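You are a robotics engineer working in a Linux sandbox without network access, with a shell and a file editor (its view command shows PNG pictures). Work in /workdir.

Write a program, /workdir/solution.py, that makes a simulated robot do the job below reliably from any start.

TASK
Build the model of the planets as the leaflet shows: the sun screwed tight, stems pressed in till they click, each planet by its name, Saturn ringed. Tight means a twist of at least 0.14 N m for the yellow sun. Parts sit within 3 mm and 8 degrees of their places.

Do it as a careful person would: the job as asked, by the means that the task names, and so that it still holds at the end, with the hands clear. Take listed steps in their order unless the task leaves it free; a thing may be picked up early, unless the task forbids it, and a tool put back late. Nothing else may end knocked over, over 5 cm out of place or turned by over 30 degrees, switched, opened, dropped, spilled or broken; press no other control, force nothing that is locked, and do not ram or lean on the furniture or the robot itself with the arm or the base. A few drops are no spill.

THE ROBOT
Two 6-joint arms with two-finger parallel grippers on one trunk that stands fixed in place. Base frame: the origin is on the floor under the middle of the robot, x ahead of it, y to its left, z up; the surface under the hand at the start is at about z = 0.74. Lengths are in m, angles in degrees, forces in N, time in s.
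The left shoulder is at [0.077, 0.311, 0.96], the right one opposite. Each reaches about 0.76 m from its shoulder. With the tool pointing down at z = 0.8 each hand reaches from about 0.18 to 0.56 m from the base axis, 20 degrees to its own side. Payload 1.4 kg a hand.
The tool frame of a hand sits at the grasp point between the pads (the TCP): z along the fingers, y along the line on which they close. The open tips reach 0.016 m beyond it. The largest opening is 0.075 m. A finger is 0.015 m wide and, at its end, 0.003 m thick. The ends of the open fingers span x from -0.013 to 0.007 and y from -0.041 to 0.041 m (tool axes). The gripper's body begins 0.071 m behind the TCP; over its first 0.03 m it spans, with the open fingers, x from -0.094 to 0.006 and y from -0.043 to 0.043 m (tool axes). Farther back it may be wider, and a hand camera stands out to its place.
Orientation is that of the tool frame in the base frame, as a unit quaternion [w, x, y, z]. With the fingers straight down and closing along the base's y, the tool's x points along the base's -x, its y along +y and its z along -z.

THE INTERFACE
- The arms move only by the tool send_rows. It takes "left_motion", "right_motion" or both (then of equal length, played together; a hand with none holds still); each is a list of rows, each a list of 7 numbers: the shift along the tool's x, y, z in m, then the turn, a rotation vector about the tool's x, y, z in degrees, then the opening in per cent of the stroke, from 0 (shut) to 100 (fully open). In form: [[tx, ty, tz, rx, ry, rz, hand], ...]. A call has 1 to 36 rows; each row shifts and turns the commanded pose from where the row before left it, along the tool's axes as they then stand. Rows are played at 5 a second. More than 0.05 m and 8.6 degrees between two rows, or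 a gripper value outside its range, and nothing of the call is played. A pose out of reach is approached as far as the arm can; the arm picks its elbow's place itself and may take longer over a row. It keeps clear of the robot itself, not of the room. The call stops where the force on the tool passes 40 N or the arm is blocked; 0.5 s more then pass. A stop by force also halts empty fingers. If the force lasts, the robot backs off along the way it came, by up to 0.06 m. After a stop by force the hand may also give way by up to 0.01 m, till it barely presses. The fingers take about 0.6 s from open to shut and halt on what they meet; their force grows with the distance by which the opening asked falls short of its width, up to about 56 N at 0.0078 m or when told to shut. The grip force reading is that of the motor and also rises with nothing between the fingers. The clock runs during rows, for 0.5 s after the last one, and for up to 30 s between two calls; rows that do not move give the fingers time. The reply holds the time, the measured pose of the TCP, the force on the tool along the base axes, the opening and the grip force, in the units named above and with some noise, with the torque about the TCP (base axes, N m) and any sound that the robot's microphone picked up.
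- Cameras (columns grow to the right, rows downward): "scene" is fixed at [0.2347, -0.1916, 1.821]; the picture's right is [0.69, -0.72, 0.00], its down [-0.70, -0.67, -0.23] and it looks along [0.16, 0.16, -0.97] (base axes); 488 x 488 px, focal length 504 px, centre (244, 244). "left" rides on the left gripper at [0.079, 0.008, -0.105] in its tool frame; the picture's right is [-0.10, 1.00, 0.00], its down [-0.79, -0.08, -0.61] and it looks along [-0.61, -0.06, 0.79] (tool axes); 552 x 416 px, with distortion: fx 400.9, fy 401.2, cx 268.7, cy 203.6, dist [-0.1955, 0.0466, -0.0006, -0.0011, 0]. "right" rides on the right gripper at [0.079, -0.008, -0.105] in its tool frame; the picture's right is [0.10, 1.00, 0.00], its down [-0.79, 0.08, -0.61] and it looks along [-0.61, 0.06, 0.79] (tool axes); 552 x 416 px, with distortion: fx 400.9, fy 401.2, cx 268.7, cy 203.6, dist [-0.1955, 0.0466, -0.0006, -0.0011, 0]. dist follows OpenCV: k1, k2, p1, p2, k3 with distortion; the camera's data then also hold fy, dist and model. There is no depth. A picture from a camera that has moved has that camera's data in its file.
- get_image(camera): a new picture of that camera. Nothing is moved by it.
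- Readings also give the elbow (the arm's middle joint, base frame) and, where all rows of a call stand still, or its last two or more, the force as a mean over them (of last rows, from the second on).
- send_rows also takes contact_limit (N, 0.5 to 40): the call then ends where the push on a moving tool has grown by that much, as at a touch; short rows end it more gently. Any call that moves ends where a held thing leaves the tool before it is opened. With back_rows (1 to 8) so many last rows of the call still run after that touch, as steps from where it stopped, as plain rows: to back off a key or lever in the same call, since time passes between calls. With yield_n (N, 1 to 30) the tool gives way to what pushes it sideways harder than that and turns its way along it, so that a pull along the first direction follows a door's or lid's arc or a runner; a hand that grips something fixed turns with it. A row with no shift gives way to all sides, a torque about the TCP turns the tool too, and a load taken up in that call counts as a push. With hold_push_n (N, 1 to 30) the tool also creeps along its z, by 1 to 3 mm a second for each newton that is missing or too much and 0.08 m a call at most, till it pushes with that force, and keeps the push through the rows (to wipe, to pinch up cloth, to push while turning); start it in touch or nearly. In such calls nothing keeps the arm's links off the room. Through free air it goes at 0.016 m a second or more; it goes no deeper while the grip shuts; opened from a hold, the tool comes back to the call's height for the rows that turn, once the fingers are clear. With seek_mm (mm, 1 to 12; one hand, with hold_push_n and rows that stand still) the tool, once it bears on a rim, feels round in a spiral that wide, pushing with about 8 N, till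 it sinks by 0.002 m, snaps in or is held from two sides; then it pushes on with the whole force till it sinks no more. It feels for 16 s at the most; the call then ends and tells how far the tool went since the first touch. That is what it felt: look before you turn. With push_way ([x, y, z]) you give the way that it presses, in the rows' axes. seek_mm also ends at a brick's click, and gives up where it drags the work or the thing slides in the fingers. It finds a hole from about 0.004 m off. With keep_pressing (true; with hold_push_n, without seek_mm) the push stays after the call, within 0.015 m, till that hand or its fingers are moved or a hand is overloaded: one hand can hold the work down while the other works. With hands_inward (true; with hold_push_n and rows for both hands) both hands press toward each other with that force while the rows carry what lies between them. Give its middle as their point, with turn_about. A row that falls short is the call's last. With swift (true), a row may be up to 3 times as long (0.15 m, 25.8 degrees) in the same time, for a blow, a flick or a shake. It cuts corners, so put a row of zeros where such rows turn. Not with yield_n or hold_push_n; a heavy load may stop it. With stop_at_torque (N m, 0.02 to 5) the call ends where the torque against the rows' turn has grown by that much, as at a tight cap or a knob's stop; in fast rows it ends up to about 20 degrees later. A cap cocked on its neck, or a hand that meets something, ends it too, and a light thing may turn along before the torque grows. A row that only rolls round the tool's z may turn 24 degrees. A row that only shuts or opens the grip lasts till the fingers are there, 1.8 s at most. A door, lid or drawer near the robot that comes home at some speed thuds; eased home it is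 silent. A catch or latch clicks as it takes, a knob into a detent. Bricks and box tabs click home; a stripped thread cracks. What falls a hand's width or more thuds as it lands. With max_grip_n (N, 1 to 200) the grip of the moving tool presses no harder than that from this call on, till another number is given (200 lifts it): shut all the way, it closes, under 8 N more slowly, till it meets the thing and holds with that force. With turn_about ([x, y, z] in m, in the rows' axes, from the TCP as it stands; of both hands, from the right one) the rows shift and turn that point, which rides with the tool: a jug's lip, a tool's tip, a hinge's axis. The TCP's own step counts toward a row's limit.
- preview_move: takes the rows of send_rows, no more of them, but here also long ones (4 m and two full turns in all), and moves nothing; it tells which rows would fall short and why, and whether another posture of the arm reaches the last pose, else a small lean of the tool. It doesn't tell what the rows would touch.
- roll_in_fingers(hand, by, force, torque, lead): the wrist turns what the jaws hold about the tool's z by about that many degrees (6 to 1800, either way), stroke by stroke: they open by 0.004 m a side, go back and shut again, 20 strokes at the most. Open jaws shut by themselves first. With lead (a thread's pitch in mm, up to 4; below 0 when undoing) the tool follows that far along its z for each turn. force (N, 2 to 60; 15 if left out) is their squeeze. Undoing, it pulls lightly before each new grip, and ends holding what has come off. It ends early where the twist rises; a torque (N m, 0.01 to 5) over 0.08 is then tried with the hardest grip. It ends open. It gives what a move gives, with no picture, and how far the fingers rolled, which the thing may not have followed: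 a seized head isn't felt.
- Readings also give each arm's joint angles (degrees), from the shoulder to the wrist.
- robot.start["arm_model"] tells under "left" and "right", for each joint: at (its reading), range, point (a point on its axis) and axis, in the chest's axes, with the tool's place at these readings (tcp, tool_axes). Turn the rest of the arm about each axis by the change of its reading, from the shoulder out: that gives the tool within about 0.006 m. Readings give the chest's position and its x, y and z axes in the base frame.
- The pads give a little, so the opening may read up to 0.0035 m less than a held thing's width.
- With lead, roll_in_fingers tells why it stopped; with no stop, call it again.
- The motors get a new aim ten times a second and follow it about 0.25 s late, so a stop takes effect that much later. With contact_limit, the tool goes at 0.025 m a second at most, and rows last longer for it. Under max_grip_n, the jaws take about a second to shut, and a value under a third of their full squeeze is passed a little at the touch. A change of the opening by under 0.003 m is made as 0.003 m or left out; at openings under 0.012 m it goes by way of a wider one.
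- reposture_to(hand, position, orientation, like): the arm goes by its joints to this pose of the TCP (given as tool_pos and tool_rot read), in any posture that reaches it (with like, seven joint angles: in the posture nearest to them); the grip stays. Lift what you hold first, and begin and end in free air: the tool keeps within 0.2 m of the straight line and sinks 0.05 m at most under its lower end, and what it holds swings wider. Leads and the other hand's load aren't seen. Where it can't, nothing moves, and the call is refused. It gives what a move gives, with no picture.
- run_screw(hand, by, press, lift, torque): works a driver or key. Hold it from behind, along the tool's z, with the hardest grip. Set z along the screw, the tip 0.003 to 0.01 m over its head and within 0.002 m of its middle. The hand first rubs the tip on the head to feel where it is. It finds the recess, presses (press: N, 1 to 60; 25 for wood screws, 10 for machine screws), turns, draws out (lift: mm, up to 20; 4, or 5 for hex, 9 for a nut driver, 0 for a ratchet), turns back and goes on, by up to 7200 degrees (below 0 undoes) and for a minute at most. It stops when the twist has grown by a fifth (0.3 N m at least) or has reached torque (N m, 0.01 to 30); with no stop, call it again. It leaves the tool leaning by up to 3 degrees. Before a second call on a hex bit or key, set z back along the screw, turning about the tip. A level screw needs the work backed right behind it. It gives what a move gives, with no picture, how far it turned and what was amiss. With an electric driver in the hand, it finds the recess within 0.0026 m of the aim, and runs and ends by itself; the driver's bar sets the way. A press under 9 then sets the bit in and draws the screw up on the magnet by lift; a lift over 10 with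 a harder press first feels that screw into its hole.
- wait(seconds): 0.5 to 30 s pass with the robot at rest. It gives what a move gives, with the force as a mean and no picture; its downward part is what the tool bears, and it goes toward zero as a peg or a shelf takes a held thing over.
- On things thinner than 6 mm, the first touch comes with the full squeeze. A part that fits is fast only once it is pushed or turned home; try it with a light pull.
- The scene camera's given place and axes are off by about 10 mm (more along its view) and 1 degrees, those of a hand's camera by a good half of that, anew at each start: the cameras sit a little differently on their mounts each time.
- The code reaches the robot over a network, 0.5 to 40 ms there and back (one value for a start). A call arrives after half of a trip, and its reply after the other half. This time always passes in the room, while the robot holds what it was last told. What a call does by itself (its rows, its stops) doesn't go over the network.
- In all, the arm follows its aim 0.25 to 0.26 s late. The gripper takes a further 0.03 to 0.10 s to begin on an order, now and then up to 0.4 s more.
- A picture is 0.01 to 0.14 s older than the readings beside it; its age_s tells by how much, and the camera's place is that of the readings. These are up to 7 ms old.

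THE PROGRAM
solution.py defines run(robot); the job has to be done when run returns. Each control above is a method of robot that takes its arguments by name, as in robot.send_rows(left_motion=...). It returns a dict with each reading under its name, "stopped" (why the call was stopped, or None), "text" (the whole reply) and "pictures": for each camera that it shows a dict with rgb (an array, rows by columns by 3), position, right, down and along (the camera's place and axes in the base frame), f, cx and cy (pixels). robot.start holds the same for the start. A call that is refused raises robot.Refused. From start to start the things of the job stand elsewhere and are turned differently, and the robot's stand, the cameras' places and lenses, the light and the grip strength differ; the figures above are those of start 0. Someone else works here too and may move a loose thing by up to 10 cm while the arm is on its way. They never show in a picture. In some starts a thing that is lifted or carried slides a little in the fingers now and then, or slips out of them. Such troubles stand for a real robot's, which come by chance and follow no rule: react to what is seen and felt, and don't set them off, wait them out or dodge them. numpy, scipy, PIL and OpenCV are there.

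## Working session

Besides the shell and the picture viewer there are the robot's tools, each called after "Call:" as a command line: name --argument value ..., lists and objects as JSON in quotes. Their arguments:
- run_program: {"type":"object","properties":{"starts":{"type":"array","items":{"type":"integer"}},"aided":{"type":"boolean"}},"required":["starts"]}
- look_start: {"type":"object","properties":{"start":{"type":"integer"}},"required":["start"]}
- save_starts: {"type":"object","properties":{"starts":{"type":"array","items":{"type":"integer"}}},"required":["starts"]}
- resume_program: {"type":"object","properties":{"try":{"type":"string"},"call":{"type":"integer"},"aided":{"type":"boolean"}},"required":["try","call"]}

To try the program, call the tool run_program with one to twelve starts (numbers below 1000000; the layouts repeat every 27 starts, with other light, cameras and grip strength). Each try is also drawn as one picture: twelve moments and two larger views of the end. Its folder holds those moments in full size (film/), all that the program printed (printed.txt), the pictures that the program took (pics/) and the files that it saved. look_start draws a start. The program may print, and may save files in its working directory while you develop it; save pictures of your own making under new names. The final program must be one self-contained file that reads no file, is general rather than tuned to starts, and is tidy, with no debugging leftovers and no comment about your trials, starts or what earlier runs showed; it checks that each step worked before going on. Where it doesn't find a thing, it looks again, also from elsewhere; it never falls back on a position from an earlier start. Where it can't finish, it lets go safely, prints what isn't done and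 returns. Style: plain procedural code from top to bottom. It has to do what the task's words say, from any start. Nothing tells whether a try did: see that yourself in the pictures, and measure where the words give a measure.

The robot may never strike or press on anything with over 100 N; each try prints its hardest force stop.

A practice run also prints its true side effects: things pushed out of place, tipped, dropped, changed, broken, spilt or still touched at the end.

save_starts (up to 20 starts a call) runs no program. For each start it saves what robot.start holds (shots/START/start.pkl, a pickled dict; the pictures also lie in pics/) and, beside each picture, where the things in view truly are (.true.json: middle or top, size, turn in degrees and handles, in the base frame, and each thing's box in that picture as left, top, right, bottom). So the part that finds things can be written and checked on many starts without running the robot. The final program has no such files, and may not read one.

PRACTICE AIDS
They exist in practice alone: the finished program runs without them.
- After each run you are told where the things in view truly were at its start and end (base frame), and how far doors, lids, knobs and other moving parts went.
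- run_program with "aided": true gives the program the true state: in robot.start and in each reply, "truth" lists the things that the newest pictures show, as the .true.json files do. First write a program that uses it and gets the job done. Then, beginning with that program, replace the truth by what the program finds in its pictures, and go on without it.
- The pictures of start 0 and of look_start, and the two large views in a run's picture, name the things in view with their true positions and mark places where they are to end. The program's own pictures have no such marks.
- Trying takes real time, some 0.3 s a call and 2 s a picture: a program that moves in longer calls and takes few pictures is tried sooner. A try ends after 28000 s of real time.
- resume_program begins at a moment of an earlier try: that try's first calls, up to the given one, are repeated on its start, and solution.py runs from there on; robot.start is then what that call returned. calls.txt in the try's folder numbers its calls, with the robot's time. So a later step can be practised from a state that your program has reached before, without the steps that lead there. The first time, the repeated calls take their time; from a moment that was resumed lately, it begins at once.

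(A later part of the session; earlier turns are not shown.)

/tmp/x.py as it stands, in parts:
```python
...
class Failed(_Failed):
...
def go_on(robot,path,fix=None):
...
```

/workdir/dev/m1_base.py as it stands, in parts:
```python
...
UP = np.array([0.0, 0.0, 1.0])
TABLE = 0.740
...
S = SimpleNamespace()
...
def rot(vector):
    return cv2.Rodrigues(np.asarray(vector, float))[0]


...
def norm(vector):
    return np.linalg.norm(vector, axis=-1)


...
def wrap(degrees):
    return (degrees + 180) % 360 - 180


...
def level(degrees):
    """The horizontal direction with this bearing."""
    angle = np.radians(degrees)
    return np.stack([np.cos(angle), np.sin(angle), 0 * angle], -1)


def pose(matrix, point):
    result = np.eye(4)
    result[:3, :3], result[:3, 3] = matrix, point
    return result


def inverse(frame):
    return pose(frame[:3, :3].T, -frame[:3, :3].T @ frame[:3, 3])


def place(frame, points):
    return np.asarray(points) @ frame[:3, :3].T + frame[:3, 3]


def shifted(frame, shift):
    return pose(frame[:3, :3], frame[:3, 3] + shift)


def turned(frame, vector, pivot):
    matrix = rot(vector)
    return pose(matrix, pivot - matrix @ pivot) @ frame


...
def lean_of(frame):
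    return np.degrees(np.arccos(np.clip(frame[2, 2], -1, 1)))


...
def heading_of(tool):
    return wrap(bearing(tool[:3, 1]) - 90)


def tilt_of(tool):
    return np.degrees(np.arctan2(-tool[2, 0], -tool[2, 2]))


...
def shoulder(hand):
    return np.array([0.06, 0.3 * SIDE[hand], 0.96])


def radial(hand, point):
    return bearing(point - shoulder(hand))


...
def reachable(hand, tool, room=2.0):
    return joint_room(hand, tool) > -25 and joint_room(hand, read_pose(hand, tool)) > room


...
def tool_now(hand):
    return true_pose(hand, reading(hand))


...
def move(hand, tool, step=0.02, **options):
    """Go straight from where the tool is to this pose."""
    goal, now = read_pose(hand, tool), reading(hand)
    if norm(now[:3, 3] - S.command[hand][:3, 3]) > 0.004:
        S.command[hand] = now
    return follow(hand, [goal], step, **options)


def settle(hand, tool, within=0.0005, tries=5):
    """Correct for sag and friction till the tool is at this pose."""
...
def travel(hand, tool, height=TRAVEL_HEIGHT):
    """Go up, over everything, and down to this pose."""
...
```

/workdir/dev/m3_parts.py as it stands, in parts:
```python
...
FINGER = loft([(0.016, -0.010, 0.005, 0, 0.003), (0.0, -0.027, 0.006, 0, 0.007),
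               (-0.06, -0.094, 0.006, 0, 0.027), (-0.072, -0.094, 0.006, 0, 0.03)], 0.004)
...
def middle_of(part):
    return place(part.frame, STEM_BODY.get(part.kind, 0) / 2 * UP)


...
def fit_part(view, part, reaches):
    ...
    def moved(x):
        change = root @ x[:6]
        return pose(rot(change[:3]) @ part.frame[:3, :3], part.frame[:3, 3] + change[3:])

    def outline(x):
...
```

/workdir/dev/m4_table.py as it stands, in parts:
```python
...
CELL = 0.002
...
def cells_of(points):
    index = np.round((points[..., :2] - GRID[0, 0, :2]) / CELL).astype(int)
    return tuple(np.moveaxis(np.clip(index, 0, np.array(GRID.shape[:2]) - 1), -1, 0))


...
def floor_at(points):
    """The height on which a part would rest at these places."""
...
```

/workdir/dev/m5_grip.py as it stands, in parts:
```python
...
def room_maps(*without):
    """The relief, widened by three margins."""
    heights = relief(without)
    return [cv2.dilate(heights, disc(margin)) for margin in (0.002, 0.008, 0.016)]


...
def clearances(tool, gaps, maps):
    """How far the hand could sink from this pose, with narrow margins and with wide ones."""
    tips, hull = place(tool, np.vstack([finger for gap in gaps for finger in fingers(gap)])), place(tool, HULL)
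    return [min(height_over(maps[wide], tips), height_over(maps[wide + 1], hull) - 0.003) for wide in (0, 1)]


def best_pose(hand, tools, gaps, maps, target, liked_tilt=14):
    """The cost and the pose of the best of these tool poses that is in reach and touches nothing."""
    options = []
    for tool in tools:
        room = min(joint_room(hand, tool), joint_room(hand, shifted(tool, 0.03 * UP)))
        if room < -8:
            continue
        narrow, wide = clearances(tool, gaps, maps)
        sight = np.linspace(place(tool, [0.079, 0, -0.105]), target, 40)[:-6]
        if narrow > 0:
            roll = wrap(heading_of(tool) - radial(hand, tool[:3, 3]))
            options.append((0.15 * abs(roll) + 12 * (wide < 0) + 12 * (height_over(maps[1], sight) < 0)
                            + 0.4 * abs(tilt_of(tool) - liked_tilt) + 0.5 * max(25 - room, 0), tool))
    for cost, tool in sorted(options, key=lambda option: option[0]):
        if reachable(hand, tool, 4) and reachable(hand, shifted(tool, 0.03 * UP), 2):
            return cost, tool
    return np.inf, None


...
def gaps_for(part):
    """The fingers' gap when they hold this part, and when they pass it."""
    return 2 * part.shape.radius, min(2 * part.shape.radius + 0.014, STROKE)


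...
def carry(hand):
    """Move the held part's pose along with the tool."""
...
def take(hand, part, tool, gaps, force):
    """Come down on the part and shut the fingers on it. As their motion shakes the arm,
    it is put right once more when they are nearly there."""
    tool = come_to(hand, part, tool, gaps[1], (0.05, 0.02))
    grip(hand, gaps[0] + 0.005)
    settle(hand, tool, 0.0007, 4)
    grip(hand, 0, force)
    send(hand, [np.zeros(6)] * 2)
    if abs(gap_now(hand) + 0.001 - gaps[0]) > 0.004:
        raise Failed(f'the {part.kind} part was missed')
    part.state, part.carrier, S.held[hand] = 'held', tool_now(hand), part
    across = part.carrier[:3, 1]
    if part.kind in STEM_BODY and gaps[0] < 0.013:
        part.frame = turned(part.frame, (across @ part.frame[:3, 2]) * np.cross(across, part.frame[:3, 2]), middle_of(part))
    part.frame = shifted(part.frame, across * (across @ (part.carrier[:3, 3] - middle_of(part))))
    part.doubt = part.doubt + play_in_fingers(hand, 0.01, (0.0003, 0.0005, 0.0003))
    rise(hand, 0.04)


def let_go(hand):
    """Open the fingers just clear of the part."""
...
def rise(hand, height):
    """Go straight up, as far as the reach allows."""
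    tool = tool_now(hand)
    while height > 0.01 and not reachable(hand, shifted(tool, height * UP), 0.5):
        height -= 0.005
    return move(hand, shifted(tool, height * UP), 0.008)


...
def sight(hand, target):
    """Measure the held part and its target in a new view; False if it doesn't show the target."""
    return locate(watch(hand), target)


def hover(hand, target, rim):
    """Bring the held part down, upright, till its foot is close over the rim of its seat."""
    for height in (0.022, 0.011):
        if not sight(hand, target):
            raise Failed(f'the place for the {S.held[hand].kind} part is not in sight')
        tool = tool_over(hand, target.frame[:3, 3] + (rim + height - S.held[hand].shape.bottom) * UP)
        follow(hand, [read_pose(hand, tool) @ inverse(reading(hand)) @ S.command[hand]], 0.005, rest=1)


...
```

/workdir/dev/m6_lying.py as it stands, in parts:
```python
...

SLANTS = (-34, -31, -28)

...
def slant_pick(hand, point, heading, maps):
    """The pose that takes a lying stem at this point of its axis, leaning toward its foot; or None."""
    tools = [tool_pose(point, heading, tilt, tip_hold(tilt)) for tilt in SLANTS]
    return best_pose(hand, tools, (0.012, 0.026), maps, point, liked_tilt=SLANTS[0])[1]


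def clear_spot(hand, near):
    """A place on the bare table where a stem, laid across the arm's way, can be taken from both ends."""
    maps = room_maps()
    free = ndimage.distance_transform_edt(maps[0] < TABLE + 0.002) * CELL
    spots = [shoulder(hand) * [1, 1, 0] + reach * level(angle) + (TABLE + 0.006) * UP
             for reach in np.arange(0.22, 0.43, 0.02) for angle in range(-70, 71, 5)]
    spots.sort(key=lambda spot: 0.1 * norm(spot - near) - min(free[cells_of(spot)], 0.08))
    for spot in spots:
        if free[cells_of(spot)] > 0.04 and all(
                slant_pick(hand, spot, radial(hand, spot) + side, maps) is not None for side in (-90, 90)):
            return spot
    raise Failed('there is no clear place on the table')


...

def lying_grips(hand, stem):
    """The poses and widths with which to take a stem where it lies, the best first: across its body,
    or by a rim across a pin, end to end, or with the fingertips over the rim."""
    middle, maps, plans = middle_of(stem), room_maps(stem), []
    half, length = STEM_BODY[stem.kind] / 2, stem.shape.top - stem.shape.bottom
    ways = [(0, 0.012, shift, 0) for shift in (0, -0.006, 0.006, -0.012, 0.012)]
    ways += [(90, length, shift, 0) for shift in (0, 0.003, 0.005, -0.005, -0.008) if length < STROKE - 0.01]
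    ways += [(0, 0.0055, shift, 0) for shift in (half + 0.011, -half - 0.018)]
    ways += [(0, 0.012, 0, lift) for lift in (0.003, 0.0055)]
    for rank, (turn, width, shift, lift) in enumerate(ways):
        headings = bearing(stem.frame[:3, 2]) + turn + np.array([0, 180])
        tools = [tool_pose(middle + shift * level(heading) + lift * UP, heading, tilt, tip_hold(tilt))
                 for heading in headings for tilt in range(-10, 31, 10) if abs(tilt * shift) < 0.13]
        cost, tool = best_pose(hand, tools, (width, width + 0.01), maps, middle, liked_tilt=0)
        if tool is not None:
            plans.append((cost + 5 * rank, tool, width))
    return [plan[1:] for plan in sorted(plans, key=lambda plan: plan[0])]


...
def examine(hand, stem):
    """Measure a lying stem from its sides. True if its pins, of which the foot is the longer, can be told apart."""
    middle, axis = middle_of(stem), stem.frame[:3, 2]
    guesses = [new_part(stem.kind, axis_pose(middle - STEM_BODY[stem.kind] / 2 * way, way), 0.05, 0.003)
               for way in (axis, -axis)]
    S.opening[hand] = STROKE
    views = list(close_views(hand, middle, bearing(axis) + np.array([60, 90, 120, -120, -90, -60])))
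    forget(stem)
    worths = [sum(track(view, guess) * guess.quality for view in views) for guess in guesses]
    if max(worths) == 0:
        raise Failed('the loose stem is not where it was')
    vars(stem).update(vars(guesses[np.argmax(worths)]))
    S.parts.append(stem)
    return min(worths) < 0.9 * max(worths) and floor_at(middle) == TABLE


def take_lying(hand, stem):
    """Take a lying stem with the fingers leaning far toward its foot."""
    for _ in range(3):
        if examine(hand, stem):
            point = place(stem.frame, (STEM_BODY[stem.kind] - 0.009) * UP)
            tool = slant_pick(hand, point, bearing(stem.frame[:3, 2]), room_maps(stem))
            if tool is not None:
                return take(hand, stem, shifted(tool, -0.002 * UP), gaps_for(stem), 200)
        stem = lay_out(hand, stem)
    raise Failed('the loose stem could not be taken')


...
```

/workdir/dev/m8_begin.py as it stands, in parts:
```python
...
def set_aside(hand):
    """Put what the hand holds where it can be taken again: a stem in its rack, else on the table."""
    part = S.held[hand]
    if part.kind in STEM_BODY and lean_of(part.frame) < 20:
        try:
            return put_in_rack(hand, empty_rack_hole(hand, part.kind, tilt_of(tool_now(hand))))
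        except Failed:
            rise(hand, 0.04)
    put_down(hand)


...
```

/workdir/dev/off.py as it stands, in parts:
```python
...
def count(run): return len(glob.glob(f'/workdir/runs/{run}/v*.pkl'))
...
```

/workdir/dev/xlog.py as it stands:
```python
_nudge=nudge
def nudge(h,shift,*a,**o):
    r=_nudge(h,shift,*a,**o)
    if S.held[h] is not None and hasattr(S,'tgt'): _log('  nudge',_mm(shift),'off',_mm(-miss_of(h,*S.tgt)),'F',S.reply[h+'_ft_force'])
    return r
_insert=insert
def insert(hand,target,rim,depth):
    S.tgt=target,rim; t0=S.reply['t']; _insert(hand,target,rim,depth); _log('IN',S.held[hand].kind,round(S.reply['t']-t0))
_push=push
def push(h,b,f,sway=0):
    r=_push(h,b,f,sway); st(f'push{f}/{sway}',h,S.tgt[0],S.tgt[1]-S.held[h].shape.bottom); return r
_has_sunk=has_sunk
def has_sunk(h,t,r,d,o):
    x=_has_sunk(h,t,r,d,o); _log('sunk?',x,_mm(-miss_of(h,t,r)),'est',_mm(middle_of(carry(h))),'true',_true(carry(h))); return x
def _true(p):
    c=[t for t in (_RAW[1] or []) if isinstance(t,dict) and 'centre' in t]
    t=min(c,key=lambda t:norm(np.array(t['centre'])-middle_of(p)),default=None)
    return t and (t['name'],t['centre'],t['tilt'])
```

Call:
run_program --starts '[3]' --aided true

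```text
start 3: the program ran to its end; ended at 1601 s after 1257 calls; force stops 0; side effects: sm stem0 is still touched; picture: runs/038_start3/film.png
truly, at the start (base frame, m): planet board middle [0.515, 0.083, 0.77], turned -84.0 degrees; grey planet middle [0.513, -0.276, 0.754], turned -89.0 degrees; cream planet middle [0.447, -0.197, 0.757], turned -89.0 degrees; blue planet middle [0.581, -0.274, 0.757], turned -89.0 degrees; red planet middle [0.512, -0.196, 0.755], turned -89.0 degrees; orange planet middle [0.652, -0.193, 0.766], turned -89.0 degrees; planet ring middle [0.632, 0.41, 0.755], turned -90.0 degrees; beige planet middle [0.653, -0.273, 0.762], turned -89.0 degrees; teal planet middle [0.448, -0.277, 0.76], turned -89.0 degrees; purple planet middle [0.58, -0.194, 0.759], turned -89.0 degrees; short silver stem middle [0.391, 0.317, 0.749], turned 156.0 degrees; long gold stem middle [0.435, 0.4, 0.786], turned -90.0 degrees; short silver stem middle [0.48, 0.33, 0.771], turned -90.0 degrees; long gold stem middle [0.48, 0.4, 0.786], turned -90.0 degrees; short silver stem middle [0.525, 0.33, 0.771], turned -90.0 degrees; long gold stem middle [0.525, 0.4, 0.786], turned -90.0 degrees
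truly, at the end (base frame, m): planet board middle [0.359, 0.067, 0.77], turned -46.0 degrees; grey planet middle [0.513, -0.276, 0.754], turned -89.0 degrees; cream planet middle [0.447, -0.197, 0.757], turned -89.0 degrees; blue planet middle [0.581, -0.274, 0.757], turned -89.0 degrees; red planet middle [0.512, -0.196, 0.755], turned -89.0 degrees; orange planet middle [0.652, -0.193, 0.766], turned -89.0 degrees; planet ring middle [0.628, 0.409, 0.755], turned -91.0 degrees; beige planet middle [0.653, -0.273, 0.762], turned -89.0 degrees; teal planet middle [0.448, -0.277, 0.76], turned -89.0 degrees; purple planet middle [0.58, -0.194, 0.759], turned -89.0 degrees; short silver stem middle [0.323, 0.376, 0.862], turned -179.0 degrees; long gold stem middle [0.353, 0.138, 0.79], turned -133.0 degrees; short silver stem middle [0.276, 0.096, 0.775], turned -138.0 degrees; long gold stem middle [0.391, 0.099, 0.79], turned -123.0 degrees; short silver stem middle [0.312, 0.058, 0.775], turned -128.0 degrees; long gold stem middle [0.44, 0.048, 0.79], turned -135.0 degrees
]
[1534 c1225] v308 short/held q0.62/0.62 s0.64 d[-0.1 -0.  0.1] lean10.1 intool[12.2 0.1 19.7] gap0.0109
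[1534 c1225] v308 rack hole/loose FAIL q0.00 s0.00 at[441.2 320.5 755.5] d[0. 0. 0.] lean0.5 intool[14.  0.2 21.9]
[1536 c1226] FAILED the short part did not go all the way into its place seat_part<seat_part<put_in_rack<set_aside<free_hands
[1536 c1226] SEAT short [-0.2 1.9 -6. ] ('short silver stem', [0.435, 0.327, 0.772], 12)
[1545 c1230] FAILED the left arm did not get through: out of reach travel<travel<put_down<set_aside<free_hands
Setback: the left arm did not get through: out of reach
[1554 c1234] travel l [438.9 331.6 823.4] head-66 tilt54 room34
[1554 c1235] v309 short/held q0.47/0.52 s0.64 d[ 0.1 -0. -0. ] lean10.7 intool[12.3 0.1 19.7] gap0.0109
[1554 c1235] v309 rack hole/loose FAIL q0.29 s0.71 at[442.6 323.7 757. ] d[0. 0. 0.] lean0.0 intool[47.1 1.4 46. ]
[1554 c1235] FAILED the place for the short part is not in sight hover<insert<insert<put_in_rack<set_aside
[1564 c1239] FAILED the left arm did not get through: out of reach travel<travel<put_down<set_aside<free_hands
Setback: the left arm did not get through: out of reach
[1573 c1243] travel l [438.9 331.5 823.5] head-66 tilt54 room34
[1573 c1244] v310 short/held q0.49/0.59 s0.69 d[ 0.1 0. -0.1] lean10.7 intool[12.4 0.1 19.6] gap0.0109
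[1573 c1244] v310 rack hole/loose FAIL q0.29 s1.00 at[442.6 323.7 757. ] d[0. 0. 0.] lean0.0 intool[48.7 0.1 45.2]
[1573 c1244] FAILED the place for the short part is not in sight hover<insert<insert<put_in_rack<set_aside
[1583 c1248] FAILED the left arm did not get through: out of reach travel<travel<put_down<set_aside<free_hands
Setback: the left arm did not get through: out of reach
[1583 c1248] FAILED a step failed five times persist<persist<run<run<<module>
Giving up: a step failed five times
[1592 c1252] travel l [438.9 331.4 823.5] head-66 tilt54 room34
[1592 c1253] v311 short/held q0.52/0.62 s0.70 d[ 0.1 0. -0.1] lean11.1 intool[12.5 0.1 19.5] gap0.0109
[1592 c1253] v311 rack hole/loose FAIL q0.33 s0.62 at[442.6 323.7 757. ] d[0. 0. 0.] lean0.0 intool[48.  0.5 45.1]
[1592 c1253] FAILED the place for the short part is not in sight hover<insert<insert<put_in_rack<set_aside
[1601 c1257] FAILED the left arm did not get through: out of reach travel<travel<put_down<set_aside<free_hands
The hands could not be cleared: the left arm did not get through: out of reach
Not done: Uranus stem, Venus, Mars, Saturn, Neptune, ring, Mercury, Earth, Jupiter, Uranus
```

```bash
cd /workdir; P=runs/038_start3/printed.txt; grep -E 'DONE|FAILED|checkpoint|TOOK|turn | IN |SEAT|board' $P | cut -c1-210 | head -90
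```

```text
[132 c86] board [517.2 72.6 762. ] -85.5 parts post[507 204 762] long[444 394 786] long[490 391 787] long[535 390 787] long[581 389 787] short[488 322 773] short[533 321 773] short[578 319 773] sun[643 311 771]
[132 c86] DONE take_stock 132 s, wall 106
checkpoint take_stock call 86 t 132.1
[246 c160] DONE bring_board_near 114 s, wall 181
checkpoint bring_board_near call 160 t 246.4
[268 c181] TOOK sun left tilt25 room25
[287 c206] sunk? False [ 0.7 -0.3 0.7] est [272.6 158.1 827.1] true ('planet board', [0.359, 0.067, 0.77], 0)
[295 c209] sunk? False [ 3. -2.2 -1.1] est [274.6 156.7 825.4] true ('planet board', [0.359, 0.067, 0.77], 0)
[306 c226] sunk? False [ 0.6 -0.  0.8] est [271.7 157.6 827. ] true ('planet board', [0.359, 0.067, 0.77], 0)
[315 c229] sunk? False [ 2.6 -1.9 -1.1] est [274.2 156.7 825.3] true ('planet board', [0.359, 0.067, 0.77], 0)
[324 c242] sunk? False [ 1.8 -1.4 -1. ] est [273.7 157. 825.3] true ('planet board', [0.359, 0.067, 0.77], 0)
[333 c245] sunk? False [ 3.1 -2.9 -1.1] est [274.5 155.2 825.3] true ('planet board', [0.359, 0.067, 0.77], 0)
[344 c262] sunk? False [-0.3 0.7 0.8] est [271.1 158.7 827.3] true ('planet board', [0.359, 0.067, 0.77], 0)
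[352 c265] sunk? False [ 1.9 -1.3 -1.1] est [273.1 157. 825.5] true ('planet board', [0.359, 0.067, 0.77], 0)
[365 c285] sunk? False [2. 0.9 0.8] est [273.7 159.3 827. ] true ('planet board', [0.359, 0.067, 0.77], 0)
[374 c288] sunk? False [ 2.1 -1.1 -0.8] est [274.4 157.6 825.5] true ('planet board', [0.359, 0.067, 0.77], 0)
[386 c306] sunk? False [-0.7 -2.4 0.8] est [270.3 155. 826.9] true ('planet board', [0.359, 0.067, 0.77], 0)
[394 c309] sunk? False [ 2.9 -1.8 -1.1] est [273.5 155.6 825.4] true ('planet board', [0.359, 0.067, 0.77], 0)
[405 c326] sunk? False [ 2.8 -2.9 -1. ] est [274. 154.6 825.3] true ('planet board', [0.359, 0.067, 0.77], 0)
[414 c329] sunk? False [ 3.1 -2.5 -1. ] est [274.1 155.3 825.5] true ('planet board', [0.359, 0.067, 0.77], 0)
[426 c347] sunk? False [-2.3 1.5 0.7] est [268.8 159.1 827.5] true ('planet board', [0.359, 0.067, 0.77], 0)
[434 c350] sunk? False [ 1.5 -1.3 -1.4] est [271.8 156.3 825.3] true ('planet board', [0.359, 0.067, 0.77], 0)
[448 c372] sunk? False [3.5 0.6 0.6] est [275.1 158.7 827. ] true ('planet board', [0.359, 0.067, 0.77], 0)
[457 c375] sunk? False [ 3.1 -2.7 -1. ] est [274.9 156.1 825.5] true ('planet board', [0.359, 0.067, 0.77], 0)
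[470 c395] sunk? False [0.6 2.5 0.8] est [271.7 160.5 827.5] true ('planet board', [0.359, 0.067, 0.77], 0)
[478 c398] sunk? False [ 1.7 -1.1 -1.3] est [273.3 158.3 825.2] true ('planet board', [0.359, 0.067, 0.77], 0)
[489 c415] sunk? False [-1.8 -0.9 0.8] est [269. 156.6 827.4] true ('planet board', [0.359, 0.067, 0.77], 0)
[498 c418] sunk? False [ 5.6 -6.4 0.3] est [276.2 152.4 826.4] true ('planet board', [0.359, 0.067, 0.77], 0)
[510 c436] sunk? False [ 1.6 -2.5 -1.2] est [272.5 155. 825.3] true ('planet board', [0.359, 0.067, 0.77], 0)
[518 c439] sunk? False [ 2.6 -1.8 -1.1] est [273.2 155.7 825.3] true ('planet board', [0.359, 0.067, 0.77], 0)
[528 c455] sunk? False [ 4.5 -3.5 0.1] est [275.7 154.3 826.3] true ('planet board', [0.359, 0.067, 0.77], 0)
[537 c458] sunk? False [12.2 -6.3 -0.9] est [282.2 151.6 825.3] true ('planet board', [0.359, 0.067, 0.77], 0)
[551 c479] sunk? False [-3.6 2.2 0.9] est [267.9 161. 827.8] true ('planet board', [0.359, 0.067, 0.77], 0)
[559 c482] sunk? False [-18.  -0.1 -3.4] est [255.6 159.3 823.5] true ('planet board', [0.359, 0.067, 0.77], 0)
[561 c483] FAILED the sun part did not go into its place insert<insert<set_sun<screw_sun<persist
[653 c545] board [360.  61.4 761.2] -47.3 parts post[271 158 761] long[445 394 787] long[490 392 787] long[535 390 787] long[580 389 787] short[487 321 773] short[532 320 773] short[578 319 773] sun[289 342 768
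[691 c563] TOOK sun left tilt5 room36
[706 c581] sunk? True [-0.8 -0.1 -3.9] est [269.6 157.1 823.7] true ('planet board', [0.359, 0.067, 0.771], 0)
[706 c581] IN sun 8
[708 c584] SEAT sun [-0.7 -0.2 -3.8] ('planet board', [0.359, 0.067, 0.771], 0)
[741 c612] turn (105, -105, 30) -105 [0.08 0.07 0.06 0.1  0.03 0.05 0.13] h 61.8 yaw -47.3
[766 c626] turn (105, -105, 30) -105 [0.06 0.05 0.11 0.05 0.08 0.04 0.07] h 61.1 yaw -47.3
[790 c640] turn (105, -105, 30) -105 [0.1  0.09 0.05 0.09 0.05 0.09 0.11] h 60.6 yaw -47.3
[814 c654] turn (105, -105, 30) -105 [0.11 0.06 0.06 0.09 0.1  0.09 0.11] h 59.8 yaw -47.2
[839 c668] turn (105, -105, 30) -105 [0.08 0.11 0.08 0.04 0.03 0.08 0.06] h 59.4 yaw -47.4
[863 c682] turn (105, -105, 30) -105 [0.08 0.12 0.11 0.03 0.07 0.07 0.04] h 59.0 yaw -47.2
[888 c696] turn (105, -105, 30) -105 [0.07 0.11 0.07 0.08 0.13 0.09 0.09] h 58.1 yaw -47.4
[912 c709] turn (105, -105, 30) -105 [0.05 0.06 0.11 0.08 0.09 0.08 0.11] h 57.6 yaw -47.5
[936 c723] turn (105, -105, 30) -105 [0.11 0.06 0.09 0.08 0.1  0.06 0.09] h 57.1 yaw -47.3
[960 c736] turn (105, -105, 30) -105 [0.07 0.04 0.07 0.09 0.04 0.07 0.06] h 56.5 yaw -47.5
[976 c745] turn (105, -105, 30) 45 [0.1 0.2] h 55.9 yaw -47.5
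[1004 c771] turn (np.int64(45), np.int64(0), 1.2) 22 [0.11 0.13 0.12 0.13 0.19 0.21 0.24 0.17 0.16 0.23 0.31 0.21 0.21 0.29 0.25 0.28 0.32 0.28 0.42] h 56.3 yaw -47.6
[1006 c772] DONE screw_sun 760 s, wall 894
checkpoint screw_sun call 772 t 1005.9
[1024 c789] TOOK long left tilt15 room58
[1056 c823] IN long 25
[1068 c833] DONE set_stem_Venus 62 s, wall 964
checkpoint set_stem_Venus call 833 t 1067.7
[1086 c850] TOOK long left tilt15 room52
[1111 c873] IN long 18
[1120 c881] DONE set_stem_Mars 52 s, wall 1019
checkpoint set_stem_Mars call 881 t 1120.0
[1138 c897] TOOK long left tilt15 room44
[1153 c915] IN long 8
[1164 c924] DONE set_stem_Saturn 44 s, wall 1066
checkpoint set_stem_Saturn call 924 t 1163.8
[1182 c940] TOOK long left tilt15 room30
[1199 c961] IN long 10
[1212 c971] DONE set_stem_Neptune 48 s, wall 1123
checkpoint set_stem_Neptune call 971 t 1212.0
[1228 c985] TOOK short left tilt10 room50
[1252 c1005] IN short 17
[1261 c1014] DONE set_stem_Mercury 49 s, wall 1182
checkpoint set_stem_Mercury call 1014 t 1261.0
[1281 c1033] TOOK short left tilt15 room51
[1295 c1049] IN short 8
[1306 c1059] DONE set_stem_Earth 45 s, wall 1233
checkpoint set_stem_Earth call 1059 t 1306.4
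[1325 c1075] TOOK short left tilt15 room40
[1340 c1093] sunk? True [-0.4 -0.1 -6.8] est [358.7  3.8 780.4] true ('planet board', [0.359, 0.067, 0.77], 0)
[1340 c1093] IN short 8
[1351 c1102] DONE set_stem_Jupiter 44 s, wall 1283
checkpoint set_stem_Jupiter call 1102 t 1350.6
[1412 c1138] TOOK short left tilt-34 room10
[1421 c1141] FAILED the place for the short part is not in sight hover<insert<insert<put_in_rack<stand_up
[1429 c1145] FAILED the place for the short part is not in sight hover<insert<insert<put_in_rack<set_aside
[1438 c1149] FAILED the left arm did not get through: out of reach travel<travel<put_down<set_aside<free_hands
[1509 c1217] IN short 62
[1536 c1226] FAILED the short part did not go all the way into its place seat_part<seat_part<put_in_rack<set_aside<free_hands
[1536 c1226] SEAT short [-0.2 1.9 -6. ] ('short silver stem', [0.435, 0.327, 0.772], 12)
```

```bash
cd /workdir; P=runs/038_start3/printed.txt; awk '/checkpoint bring_board_near/{f=1} f{print; n++} n>62{exit}' $P | grep -v nudge | cut -c1-230
```

```text
checkpoint bring_board_near call 160 t 246.4
[253 c163] travel l [637.6 310.6 825.9] head1 tilt25 room12
[253 c164] v52 sun/loose ok q0.96 s1.00 at[641.9 311.1 779.4] d[-2.4 0.4 -7.8] lean0.0 intool[15.8 0.6 46. ]
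[256 c169] v53 sun/loose ok q0.88 s1.00 at[642.6 310.2 775.7] d[ 0.9 -0.9 3.6] lean0.1 intool[ 3.8 0.2 26.3]
[261 c174] l {'max_grip_n': 200} stop: None F [-2.6, 0.7, -0.5] gap 0.0588 tool [637.6 309.9 782.5] tilt25.0 cmd-read [-2.3 -1. -0.9] []
[265 c179] l {'max_grip_n': 200} stop: None F [4.8, 0.3, 0.5] gap 0.0524 tool [635.5 310.4 779.1] tilt24.8 cmd-read [-1.3 -0.5 -0.9] []
[268 c181] TOOK sun left tilt25 room25
[268 c182] v54 sun/held q1.00/1.00 s0.85 d[-0.5 0.1 0.4] lean0.0 intool[-5.5 0.1 6.4] gap0.0524
[272 c183] travel l [263.7 162.1 925. ] head-34 tilt25 room43
[272 c184] v55 sun/held q0.74/0.90 s0.81 d[-0.1 -0.1 0.7] lean8.6 intool[-5.6 0.  7.1] gap0.0524
[274 c186] travel l [263.7 162.1 872.1] head-34 tilt25 room33
[274 c187] v56 sun/held q0.93/0.88 s0.85 d[-0.2 -0.  0. ] lean8.0 intool[-5.8 0.  7.1] gap0.0524
[274 c187] v56 post/placed ok q0.80 s0.83 at[271.5 157.7 760.4] d[ 0.3 0.1 -0. ] lean0.4 intool[ 36.3  0.1 105.4]
[276 c189] v57 sun/held q0.90/0.93 s0.85 d[-0.1 0. -0.1] lean0.2 intool[-5.9 0.  7. ] gap0.0524
[276 c189] v57 post/placed ok q0.82 s0.95 at[272. 157.6 760.4] d[0.2 0.1 0.2] lean0.3 intool[15.9 0.7 91. ]
[277 c191] v58 sun/held q0.95/0.95 s0.85 d[ 0.  0. -0.1] lean0.2 intool[-5.9 0.1 6.9] gap0.0524
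[277 c191] v58 post/placed ok q0.86 s0.86 at[271.9 157.9 760.4] d[0.2 0.1 0.2] lean0.4 intool[16.8 0.8 81.9]
[280 c195] v59 sun/held q0.90/0.93 s0.88 d[ 0. 0. -0.] lean0.2 intool[-5.9 0.1 6.9] gap0.0524
[280 c195] v59 post/placed ok q0.85 s0.73 at[272. 158.2 760.3] d[-0. -0.1 0.3] lean0.3 intool[14.8 -0.3 75.9]
[282 c199] v60 sun/held q0.93/0.98 s0.88 d[ 0. 0. -0.] lean0.2 intool[-5.9 0.1 6.8] gap0.0524
[282 c199] v60 post/placed ok q0.90 s0.59 at[272.2 158. 760.6] d[-0.2 -0.1 0.3] lean0.3 intool[12.9 -0.3 71. ]
[284 c203] v61 sun/held q0.93/0.95 s0.85 d[ 0. 0. -0.] lean0.3 intool[-5.9 0.1 6.8] gap0.0524
[284 c203] v61 post/placed ok q0.85 s0.60 at[272.2 157.9 760.4] d[-0.2 -0.2 0.4] lean0.4 intool[13.2 -0.3 70.9]
[287 c205] push4/0 off [0.5 0.2 0.7] lean0.4 F [-0.2, -2.3, 4.7] T [0.06, 0.0, -0.03] lead [-0.1  1.   0.9  0.1 -0.3  0. ]  []
[287 c206] v62 sun/held q0.93/0.98 s0.85 d[ 0. -0. -0.] lean0.4 intool[-5.8 0.1 6.8] gap0.0524
[287 c206] v62 post/placed ok q0.86 s0.61 at[272. 158.4 760.3] d[-0.2 -0.1 0.3] lean0.4 intool[13.7 -0.3 70.6]
[287 c206] sunk? False [ 0.7 -0.3 0.7] est [272.6 158.1 827.1] true ('planet board', [0.359, 0.067, 0.77], 0)
[295 c208] push5/3 off [ 2.9 -2. -1. ] lean0.9 F [0.1, -0.4, 2.7] T [-0.11, -0.12, -0.03] lead [-0.   0.8  0.9  1.4 -0.  -0. ]  []
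[295 c209] v63 sun/held q0.93/0.93 s0.85 d[ 0. 0. -0.] lean0.9 intool[-5.8 0.1 6.8] gap0.0524
[295 c209] v63 post/placed ok q0.81 s0.63 at[271.9 158.6 760.5] d[-0. -0.1 0.2] lean0.2 intool[16.3 0.1 67.9]
[295 c209] sunk? False [ 3. -2.2 -1.1] est [274.6 156.7 825.4] true ('planet board', [0.359, 0.067, 0.77], 0)
[297 c211] v64 sun/held q0.85/0.90 s0.85 d[-0. -0. -0.] lean0.2 intool[-5.9 0.1 6.8] gap0.0524
[297 c211] v64 post/placed ok q0.91 s0.71 at[271.9 157.7 760.5] d[-0.1 -0.1 0.2] lean0.3 intool[12.5 -0.3 78.3]
[300 c215] v65 sun/held q0.88/0.90 s0.85 d[ 0. -0. 0.] lean0.5 intool[-5.9 0.1 6.8] gap0.0524
[300 c215] v65 post/placed ok q0.87 s0.78 at[271.6 157.3 760.4] d[ 0. -0.1 0.3] lean0.4 intool[16.6 -0.1 75.9]
[302 c219] v66 sun/held q0.93/0.93 s0.85 d[0. 0. 0.] lean0.4 intool[-5.8 0.1 6.8] gap0.0524
[302 c219] v66 post/placed ok q0.87 s0.59 at[271.6 157.4 760.3] d[-0.1 -0.1 0.3] lean0.2 intool[13. -0.2 70.9]
[304 c223] v67 sun/held q0.93/0.95 s0.85 d[ 0. 0. -0.] lean0.5 intool[-5.8 0.1 6.8] gap0.0524
[304 c223] v67 post/placed ok q0.88 s0.60 at[271.3 157.1 760.2] d[-0.1 -0.1 0.2] lean0.2 intool[13.3 -0.2 70.7]
[306 c225] push4/0 off [0.6 0.5 0.8] lean0.4 F [-0.3, 1.9, 3.3] T [0.05, 0.0, -0.03] lead [-0.   1.3  0.4  0.4 -0.1  0.1]  []
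[306 c226] v68 sun/held q0.93/0.95 s0.85 d[ 0. -0. -0.] lean0.4 intool[-5.8 0.1 6.8] gap0.0524
[306 c226] v68 post/placed ok q0.88 s0.61 at[271.3 157.6 760.2] d[-0.2 -0.2 0.3] lean0.3 intool[13.5 -0.4 70.7]
[306 c226] sunk? False [ 0.6 -0.  0.8] est [271.7 157.6 827. ] true ('planet board', [0.359, 0.067, 0.77], 0)
```

```bash
cd /workdir; P=runs/038_start3/printed.txt; awk '/checkpoint set_stem_Jupiter/{f=1} f{print; n++} n>48{exit}' $P | grep -v nudge | cut -c1-230; cat dev/vm.py dev/crop.py
```

```text
checkpoint set_stem_Jupiter call 1102 t 1350.6
[1357 c1104] travel l [441.8 324.3 790.6] head-41 tilt0 room39
[1364 c1106] travel l [441.9 322.9 790.6] head49 tilt0 room38
[1368 c1108] travel l [441.6 323.6 790.6] head4 tilt0 room37
[1376 c1110] travel l [397.4 313.2 784.2] head-108 tilt0 room18
[1383 c1112] travel l [396.1 312. 784.2] head12 tilt0 room45
[1387 c1114] travel l [396.4 311.6 784.2] head42 tilt0 room46
[1392 c1117] travel l [396.8 311.3 784.2] head72 tilt0 room48
[1392 c1118] v275 short/loose ok q0.78 s1.00 at[406.7 299.8 752.3] d[-1.6 0.1 0.4] lean102.4 intool[-8.6 14.9 31. ]
[1392 c1118] v276 short/loose ok q0.78 s1.00 at[406.8 300.9 753.8] d[-0.4 1.1 -1.5] lean102.7 intool[-11.1 -10.8 33.4]
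[1392 c1118] v277 short/loose ok q0.82 s1.00 at[407. 301.5 754. ] d[-0.5 0.4 -0.2] lean102.4 intool[ 0.4 -17.9 29.1]
[1392 c1118] v278 short/loose ok q0.62 s1.00 at[406.8 300.8 754.7] d[ 0.7 -0. -0.7] lean102.1 intool[ 8.2 -13.8 26. ]
[1392 c1118] v275 short/loose ok q0.56 s1.00 at[389.7 321.1 748. ] d[-1.2 3.1 0.5] lean81.0 intool[ 6.8 -7.7 35.4]
[1392 c1118] v276 short/loose ok q0.60 s1.00 at[389. 321.5 747.9] d[0.6 0.5 0.1] lean77.6 intool[ 1.9 13.2 39.4]
[1392 c1118] v277 short/loose ok q0.54 s1.00 at[389.5 322.4 747.9] d[-0.9 0.3 -0. ] lean77.7 intool[-0.9 9.3 35.2]
[1392 c1118] v278 short/loose ok q0.65 s1.00 at[386.9 320.3 753. ] d[ 2.7 1.9 -5. ] lean78.5 intool[-4.5 10.9 27.9]
[1398 c1120] travel l [392.5 317.6 813.2] head130 tilt-34 room7
[1398 c1121] v279 short/loose ok q0.68 s1.00 at[406.9 302.6 753. ] d[-2. -1.3 0.7] lean102.5 intool[-16.2 -3.7 59.6]
[1401 c1126] v280 short/loose ok q0.68 s1.00 at[407.4 301.3 752.1] d[0.6 0.5 1.5] lean103.4 intool[ 2.7 0.3 36.4]
[1406 c1131] l {'max_grip_n': 200} stop: None F [-1.6, 0.8, 3.3] gap 0.0174 tool [393.4 317.1 757.4] tilt-34.0 cmd-read [-3.3 0.8 -6.5] []
[1410 c1136] l {'max_grip_n': 200} stop: None F [1.3, -0.6, -0.2] gap 0.0109 tool [392. 317.2 759.8] tilt-33.7 cmd-read [0. 2.2 1.2] []
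[1412 c1138] TOOK short left tilt-34 room10
[1421 c1140] travel l [434.5 323. 826.9] head4 tilt54 room26
[1421 c1141] v281 short/held q0.51/0.66 s0.70 d[-0.1 0.2 -1.2] lean10.0 intool[14.1 0.2 17.4] gap0.0109
[1421 c1141] v281 rack hole/loose FAIL q0.00 s0.00 at[441.3 323.4 759.5] d[0. 0. 0.] lean0.1 intool[54.6 0.9 46.3]
[1421 c1141] FAILED the place for the short part is not in sight hover<insert<insert<put_in_rack<stand_up
Setback: the place for the short part is not in sight
[1429 c1144] travel l [440.1 329. 823.6] head-66 tilt54 room34
[1429 c1145] v282 short/held q0.65/0.61 s0.71 d[-0.2 -0.  0.3] lean9.6 intool[13.9 0.2 17.8] gap0.0109
[1429 c1145] v282 rack hole/loose FAIL q0.00 s0.00 at[442.6 323.7 757. ] d[0. 0. 0.] lean0.0 intool[54.4 2.6 45.2]
[1429 c1145] FAILED the place for the short part is not in sight hover<insert<insert<put_in_rack<set_aside
[1438 c1149] FAILED the left arm did not get through: out of reach travel<travel<put_down<set_aside<free_hands
Setback: the left arm did not get through: out of reach
[1448 c1153] travel l [440.1 329.3 823.7] head-66 tilt54 room34
[1448 c1154] v283 short/held q0.59/0.60 s0.70 d[-0.1 -0.  0.1] lean9.6 intool[13.8 0.2 17.9] gap0.0109
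[1448 c1154] v283 rack hole/loose ok q1.00 s0.92 at[441.7 322.5 758.3] d[-1.5 -1.2 -0.2] lean0.1 intool[47.5 0.3 43. ]
[1449 c1156] v284 short/held q0.56/0.60 s0.70 d[-0.1 -0.  0.2] lean9.2 intool[13.7 0.2 18.1] gap0.0109
[1449 c1156] v284 rack hole/loose ok q1.00 s1.00 at[441.8 322.1 757.9] d[ 0.1 -0.1 0.6] lean0.1 intool[41.8 1.4 38.2]
[1450 c1158] v285 short/held q0.74/0.68 s0.64 d[-0.1 -0.  0.1] lean8.9 intool[13.6 0.1 18.2] gap0.0109
[1450 c1158] v285 rack hole/loose ok q0.96 s1.00 at[442.6 321.5 757.3] d[-0.  0.4 1.1] lean0.2 intool[28.3 -0.1 31.3]
[1453 c1162] v286 short/held q0.66/0.67 s0.65 d[-0.1 0.  0.1] lean8.8 intool[13.5 0.2 18.3] gap0.0109
[1453 c1162] v286 rack hole/loose ok q0.92 s1.00 at[442.4 321.6 757.5] d[-0.1 -0.1 -0.3] lean0.3 intool[26.7 0.3 25.7]
[1455 c1166] v287 short/held q0.70/0.63 s0.70 d[0. 0. 0.] lean8.8 intool[13.5 0.2 18.3] gap0.0109
import sys,cv2,pickle,numpy as np
# usage: vm.py out cols scale run n1 n2 ...   (montage of pickled views, turned upright)
out,cols,sc,run=sys.argv[1],int(sys.argv[2]),float(sys.argv[3]),sys.argv[4]
ims=[]
for n in sys.argv[5:]:
    if ':' in n: run,n=n.split(':')
    d=pickle.load(open(f'/workdir/runs/{run}/v{int(n):03d}.pkl','rb'))
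    im=d['rgb8'][::-1,::-1,::-1].copy()
    im=cv2.resize(im,(int(552*sc),int(416*sc)),interpolation=cv2.INTER_CUBIC if sc>1 else cv2.INTER_AREA)
    cv2.putText(im,f"{n} {d['hand'][0]} {d['who'][:40]}",(3,14),0,0.45,(0,0,255),1)
    ims.append(im)
while len(ims)%cols: ims.append(np.zeros_like(ims[0]))
cv2.imwrite(out,np.vstack([np.hstack(ims[i:i+cols]) for i in range(0,len(ims),cols)]))
import sys,cv2,pickle,numpy as np
# usage: crop.py out cols size zoom run:n:x:y ...  (x,y in the upright picture)
out,cols,size,z=sys.argv[1],int(sys.argv[2]),int(sys.argv[3]),float(sys.argv[4])
ims=[]
for a in sys.argv[5:]:
    run,n,x,y=a.split(':')
    im=pickle.load(open(f'/workdir/runs/{run}/v{int(n):03d}.pkl','rb'))['rgb8'][::-1,::-1,::-1].copy()
    im=cv2.getRectSubPix(im,(size,size),(float(x),float(y)))
    ims.append(cv2.resize(im,None,fx=z,fy=z,interpolation=cv2.INTER_CUBIC))
while len(ims)%cols: ims.append(np.zeros_like(ims[0]))
cv2.imwrite(out,np.vstack([np.hstack(ims[i:i+cols]) for i in range(0,len(ims),cols)]))
```

```bash
cd /workdir/dev; python3 - <<'E'
def sub(f,a,b,n=1):
    s=open(f).read(); assert s.count(a)>=1,(f,a); open(f,'w').write(s.replace(a,b) if n==0 else s.replace(a,b,n))
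sub('m3_parts.py',"""        return pose(rot(change[:3]) @ part.frame[:3, :3], part.frame[:3, 3] + change[3:])
""","""        turn = change[:3] if part.shape.tubes else 0 * UP  # A ball's outline doesn't tell its lean.
        return pose(rot(turn) @ part.frame[:3, :3], part.frame[:3, 3] + change[3:])
""")
sub('m5_grip.py',"""    for height in (0.022, 0.011):
        if not sight(hand, target):
            raise Failed(f'the place for the {S.held[hand].kind} part is not in sight')
        tool =""","""    seen = 0
    for height in (0.025, 0.011):
        seen += sight(hand, target)
        if not seen and height < 0.02:
            raise Failed(f'the place for the {S.held[hand].kind} part is not in sight')
        tool =""")
sub('m5_grip.py',"""    part.state, part.carrier, S.held[hand] = 'held', tool_now(hand), part
""","""    part.state, part.carrier, part.tilt, S.held[hand] = 'held', tool_now(hand), tilt_of(tool), part
""")
sub('m6_lying.py',"SLANTS = (-34, -31, -28)","SLANTS = (-35, -32)")
s=open('m6_lying.py').read()
a=s.index('def clear_spot'); b=s.index('def lying_grips')
s=s[:a]+'''def clear_spots(hand, near, maps):
    """Places on the bare table, the best first, where a stem that lies across the arm's way
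    can be taken from both ends."""
    free = ndimage.distance_transform_edt(maps[0] < TABLE + 0.002) * CELL
    spots = [shoulder(hand) * [1, 1, 0] + reach * level(angle) + (TABLE + 0.006) * UP
             for reach in np.arange(0.22, 0.43, 0.02) for angle in range(-70, 71, 5)]
    for spot in sorted(spots, key=lambda spot: 0.1 * norm(spot - near) - min(free[cells_of(spot)], 0.08)):
        if free[cells_of(spot)] > 0.04 and all(
                slant_pick(hand, spot, radial(hand, spot) + side, maps) is not None for side in (-90, 90)):
            yield spot


def put_down(hand, rolls):
    """Set what the hand holds gently on a clear place of the table, leaning as it was taken."""
    part, now, maps = carry(hand), tool_now(hand), room_maps()
    middle = middle_of(part)
    leaning = turned(now, np.radians(tilt_of(now) - part.tilt) * now[:3, 1], middle)
    lowest = place(leaning, np.vstack([place(inverse(now) @ part.frame, part.shape.skin), FINGER]))[:, 2].min()
    for spot, roll in ((spot, roll) for spot in clear_spots(hand, middle, maps) for roll in rolls):
        tool = turned(leaning, np.radians(radial(hand, spot) + roll - heading_of(leaning)) * UP, middle)
        tool = shifted(tool, np.r_[(spot - middle)[:2], TABLE + 0.0005 - lowest])
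        if reachable(hand, tool, 4) and clearances(tool, gaps_for(part), maps)[0] > -0.002:
            travel(hand, shifted(tool, 0.015 * UP))
            move(hand, tool, 0.004)
            settle(hand, tool, 0.0015, 3)
            let_go(hand)
            return rise(hand, 0.03)
    raise Failed('there is no clear place on the table')


'''+s[b:]
open('m6_lying.py','w').write(s)
sub('m6_lying.py',"""    roll = wrap(heading_of(tool) - radial(hand, tool[:3, 3]))
    put_down(hand, 0 if width > 0.012 else np.copysign(90, roll))
""","""    across = np.copysign(90, wrap(heading_of(tool) - radial(hand, tool[:3, 3])))
    put_down(hand, [0] if width > 0.012 else [across, -across])
""")
sub('m6_lying.py',"""    return min(worths) < 0.9 * max(worths) and floor_at(middle) == TABLE
""","""    return min(worths) < 0.9 * max(worths)
""")
sub('m6_lying.py',"""        if examine(hand, stem):
""","""        if examine(hand, stem) and floor_at(middle_of(stem)) == TABLE and lean_of(stem.frame) < 93:
""")
sub('m8_begin.py',"    put_down(hand)\n","    put_down(hand, [0, 90, -90])\n")
E
cat world.py | head -60
cat > x18.py <<'E'
def run(robot): go_on(robot,'/workdir/runs/038_start3/ck_set_stem_Jupiter.pkl')
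E
cat xlib.py xlog.py xfull.py x18.py > /tmp/x.py; ./build.sh /tmp/x.py
```

```text
exec(open('/workdir/dev/off.py').read())
NAMES={'grey planet':'Mercury','cream planet':'Venus','blue planet':'Earth','red planet':'Mars','orange planet':'Jupiter','beige planet':'Saturn','teal planet':'Uranus','purple planet':'Neptune','planet ring':'ring','yellow sun':'sun'}
def world(start,errors=None):
    T=truth(start)
    S.errors=errors or {h:np.zeros(21) for h in HANDS}; S.parts=[]; S.placed={}; S.hand='left'; S.held={h:None for h in HANDS}
    b=[t for t in T if t['name']=='planet board'][0]; S.board=flat_pose(*b['centre'][:2],b['yaw'])
    S.bare=np.ones(GRID.shape[:2],bool); S.low=np.ones(GRID.shape[:2],bool)
    P={NAMES[t['name']]:t for t in T if t['name'] in NAMES}
    pl=[k for k in HOLES if k in P]
    yaw=P[pl[0]]['yaw']+90; c=np.array([P[k]['centre'] for k in pl]); F=flat_pose(0,0,yaw); loc=place(inverse(F),c); mid=place(F,(loc.min(0)+loc.max(0))/2)
    S.bare&=beyond(flat_pose(*mid[:2],yaw),np.array([0.14,0.08]))>0
    L=[t for t in T if t['name']=='long gold stem']; yaw=L[0]['yaw']+90
    F=flat_pose(0,0,yaw); loc=place(inverse(F),np.array([t['centre'] for t in L]))
    if 'ring' in P: o=place(inverse(F),P['ring']['centre'])[:2]-RING_SEAT
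    else: o=np.array([loc[:,0].min()-RACK_HOLES[0],loc[:,1].mean()-RACKS['long']])
    S.tray=flat_pose(*place(F,np.r_[o,0])[:2],yaw,RACK_TOP)
    S.bare&=beyond(S.tray,TRAY_HALF)>0
    for k in pl: S.parts.append(new_part(k,axis_pose(np.r_[P[k]['centre'][:2],TRAY_FLOOR-SHAPES[k].bottom],UP)))
    S.parts.append(new_part('ring',axis_pose(np.r_[place(S.tray,np.r_[RING_SEAT,0])[:2],0.755],UP)))
    S.parts.append(new_part('sun',axis_pose(np.r_[place(S.tray,np.r_[SUN_SEAT,0])[:2],0.772],UP)))
    for kind in ROWS:
        for i in range(4): S.parts.append(new_part(kind,rack_hole(kind,i),state='racked'))
    S.placed['post']=pin(new_part('post',np.eye(4)),POST); S.parts.append(S.placed['post'])
    return len(pl)
def drag_all():
    n=0
    for _ in range(8):
        s=plan_drag()
        if s is None: break
        n+=1
        for k in range(10):
            p=place(S.board,POST); set_board(shifted(turned(S.board,-(s/10@S.board[:3,1])/TRAIL*UP,p),s/10))
    return n
def put(kind,spot,name=None):
    c=[p for p in S.parts if p.kind==kind and p.state!='placed']
    p=c[0] if c else new_part(kind,np.eye(4))
    if not c: S.parts.append(p)
    pin(p,spot)
    if name: S.placed[name]=p
    return p
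2340 ../solution.py
```

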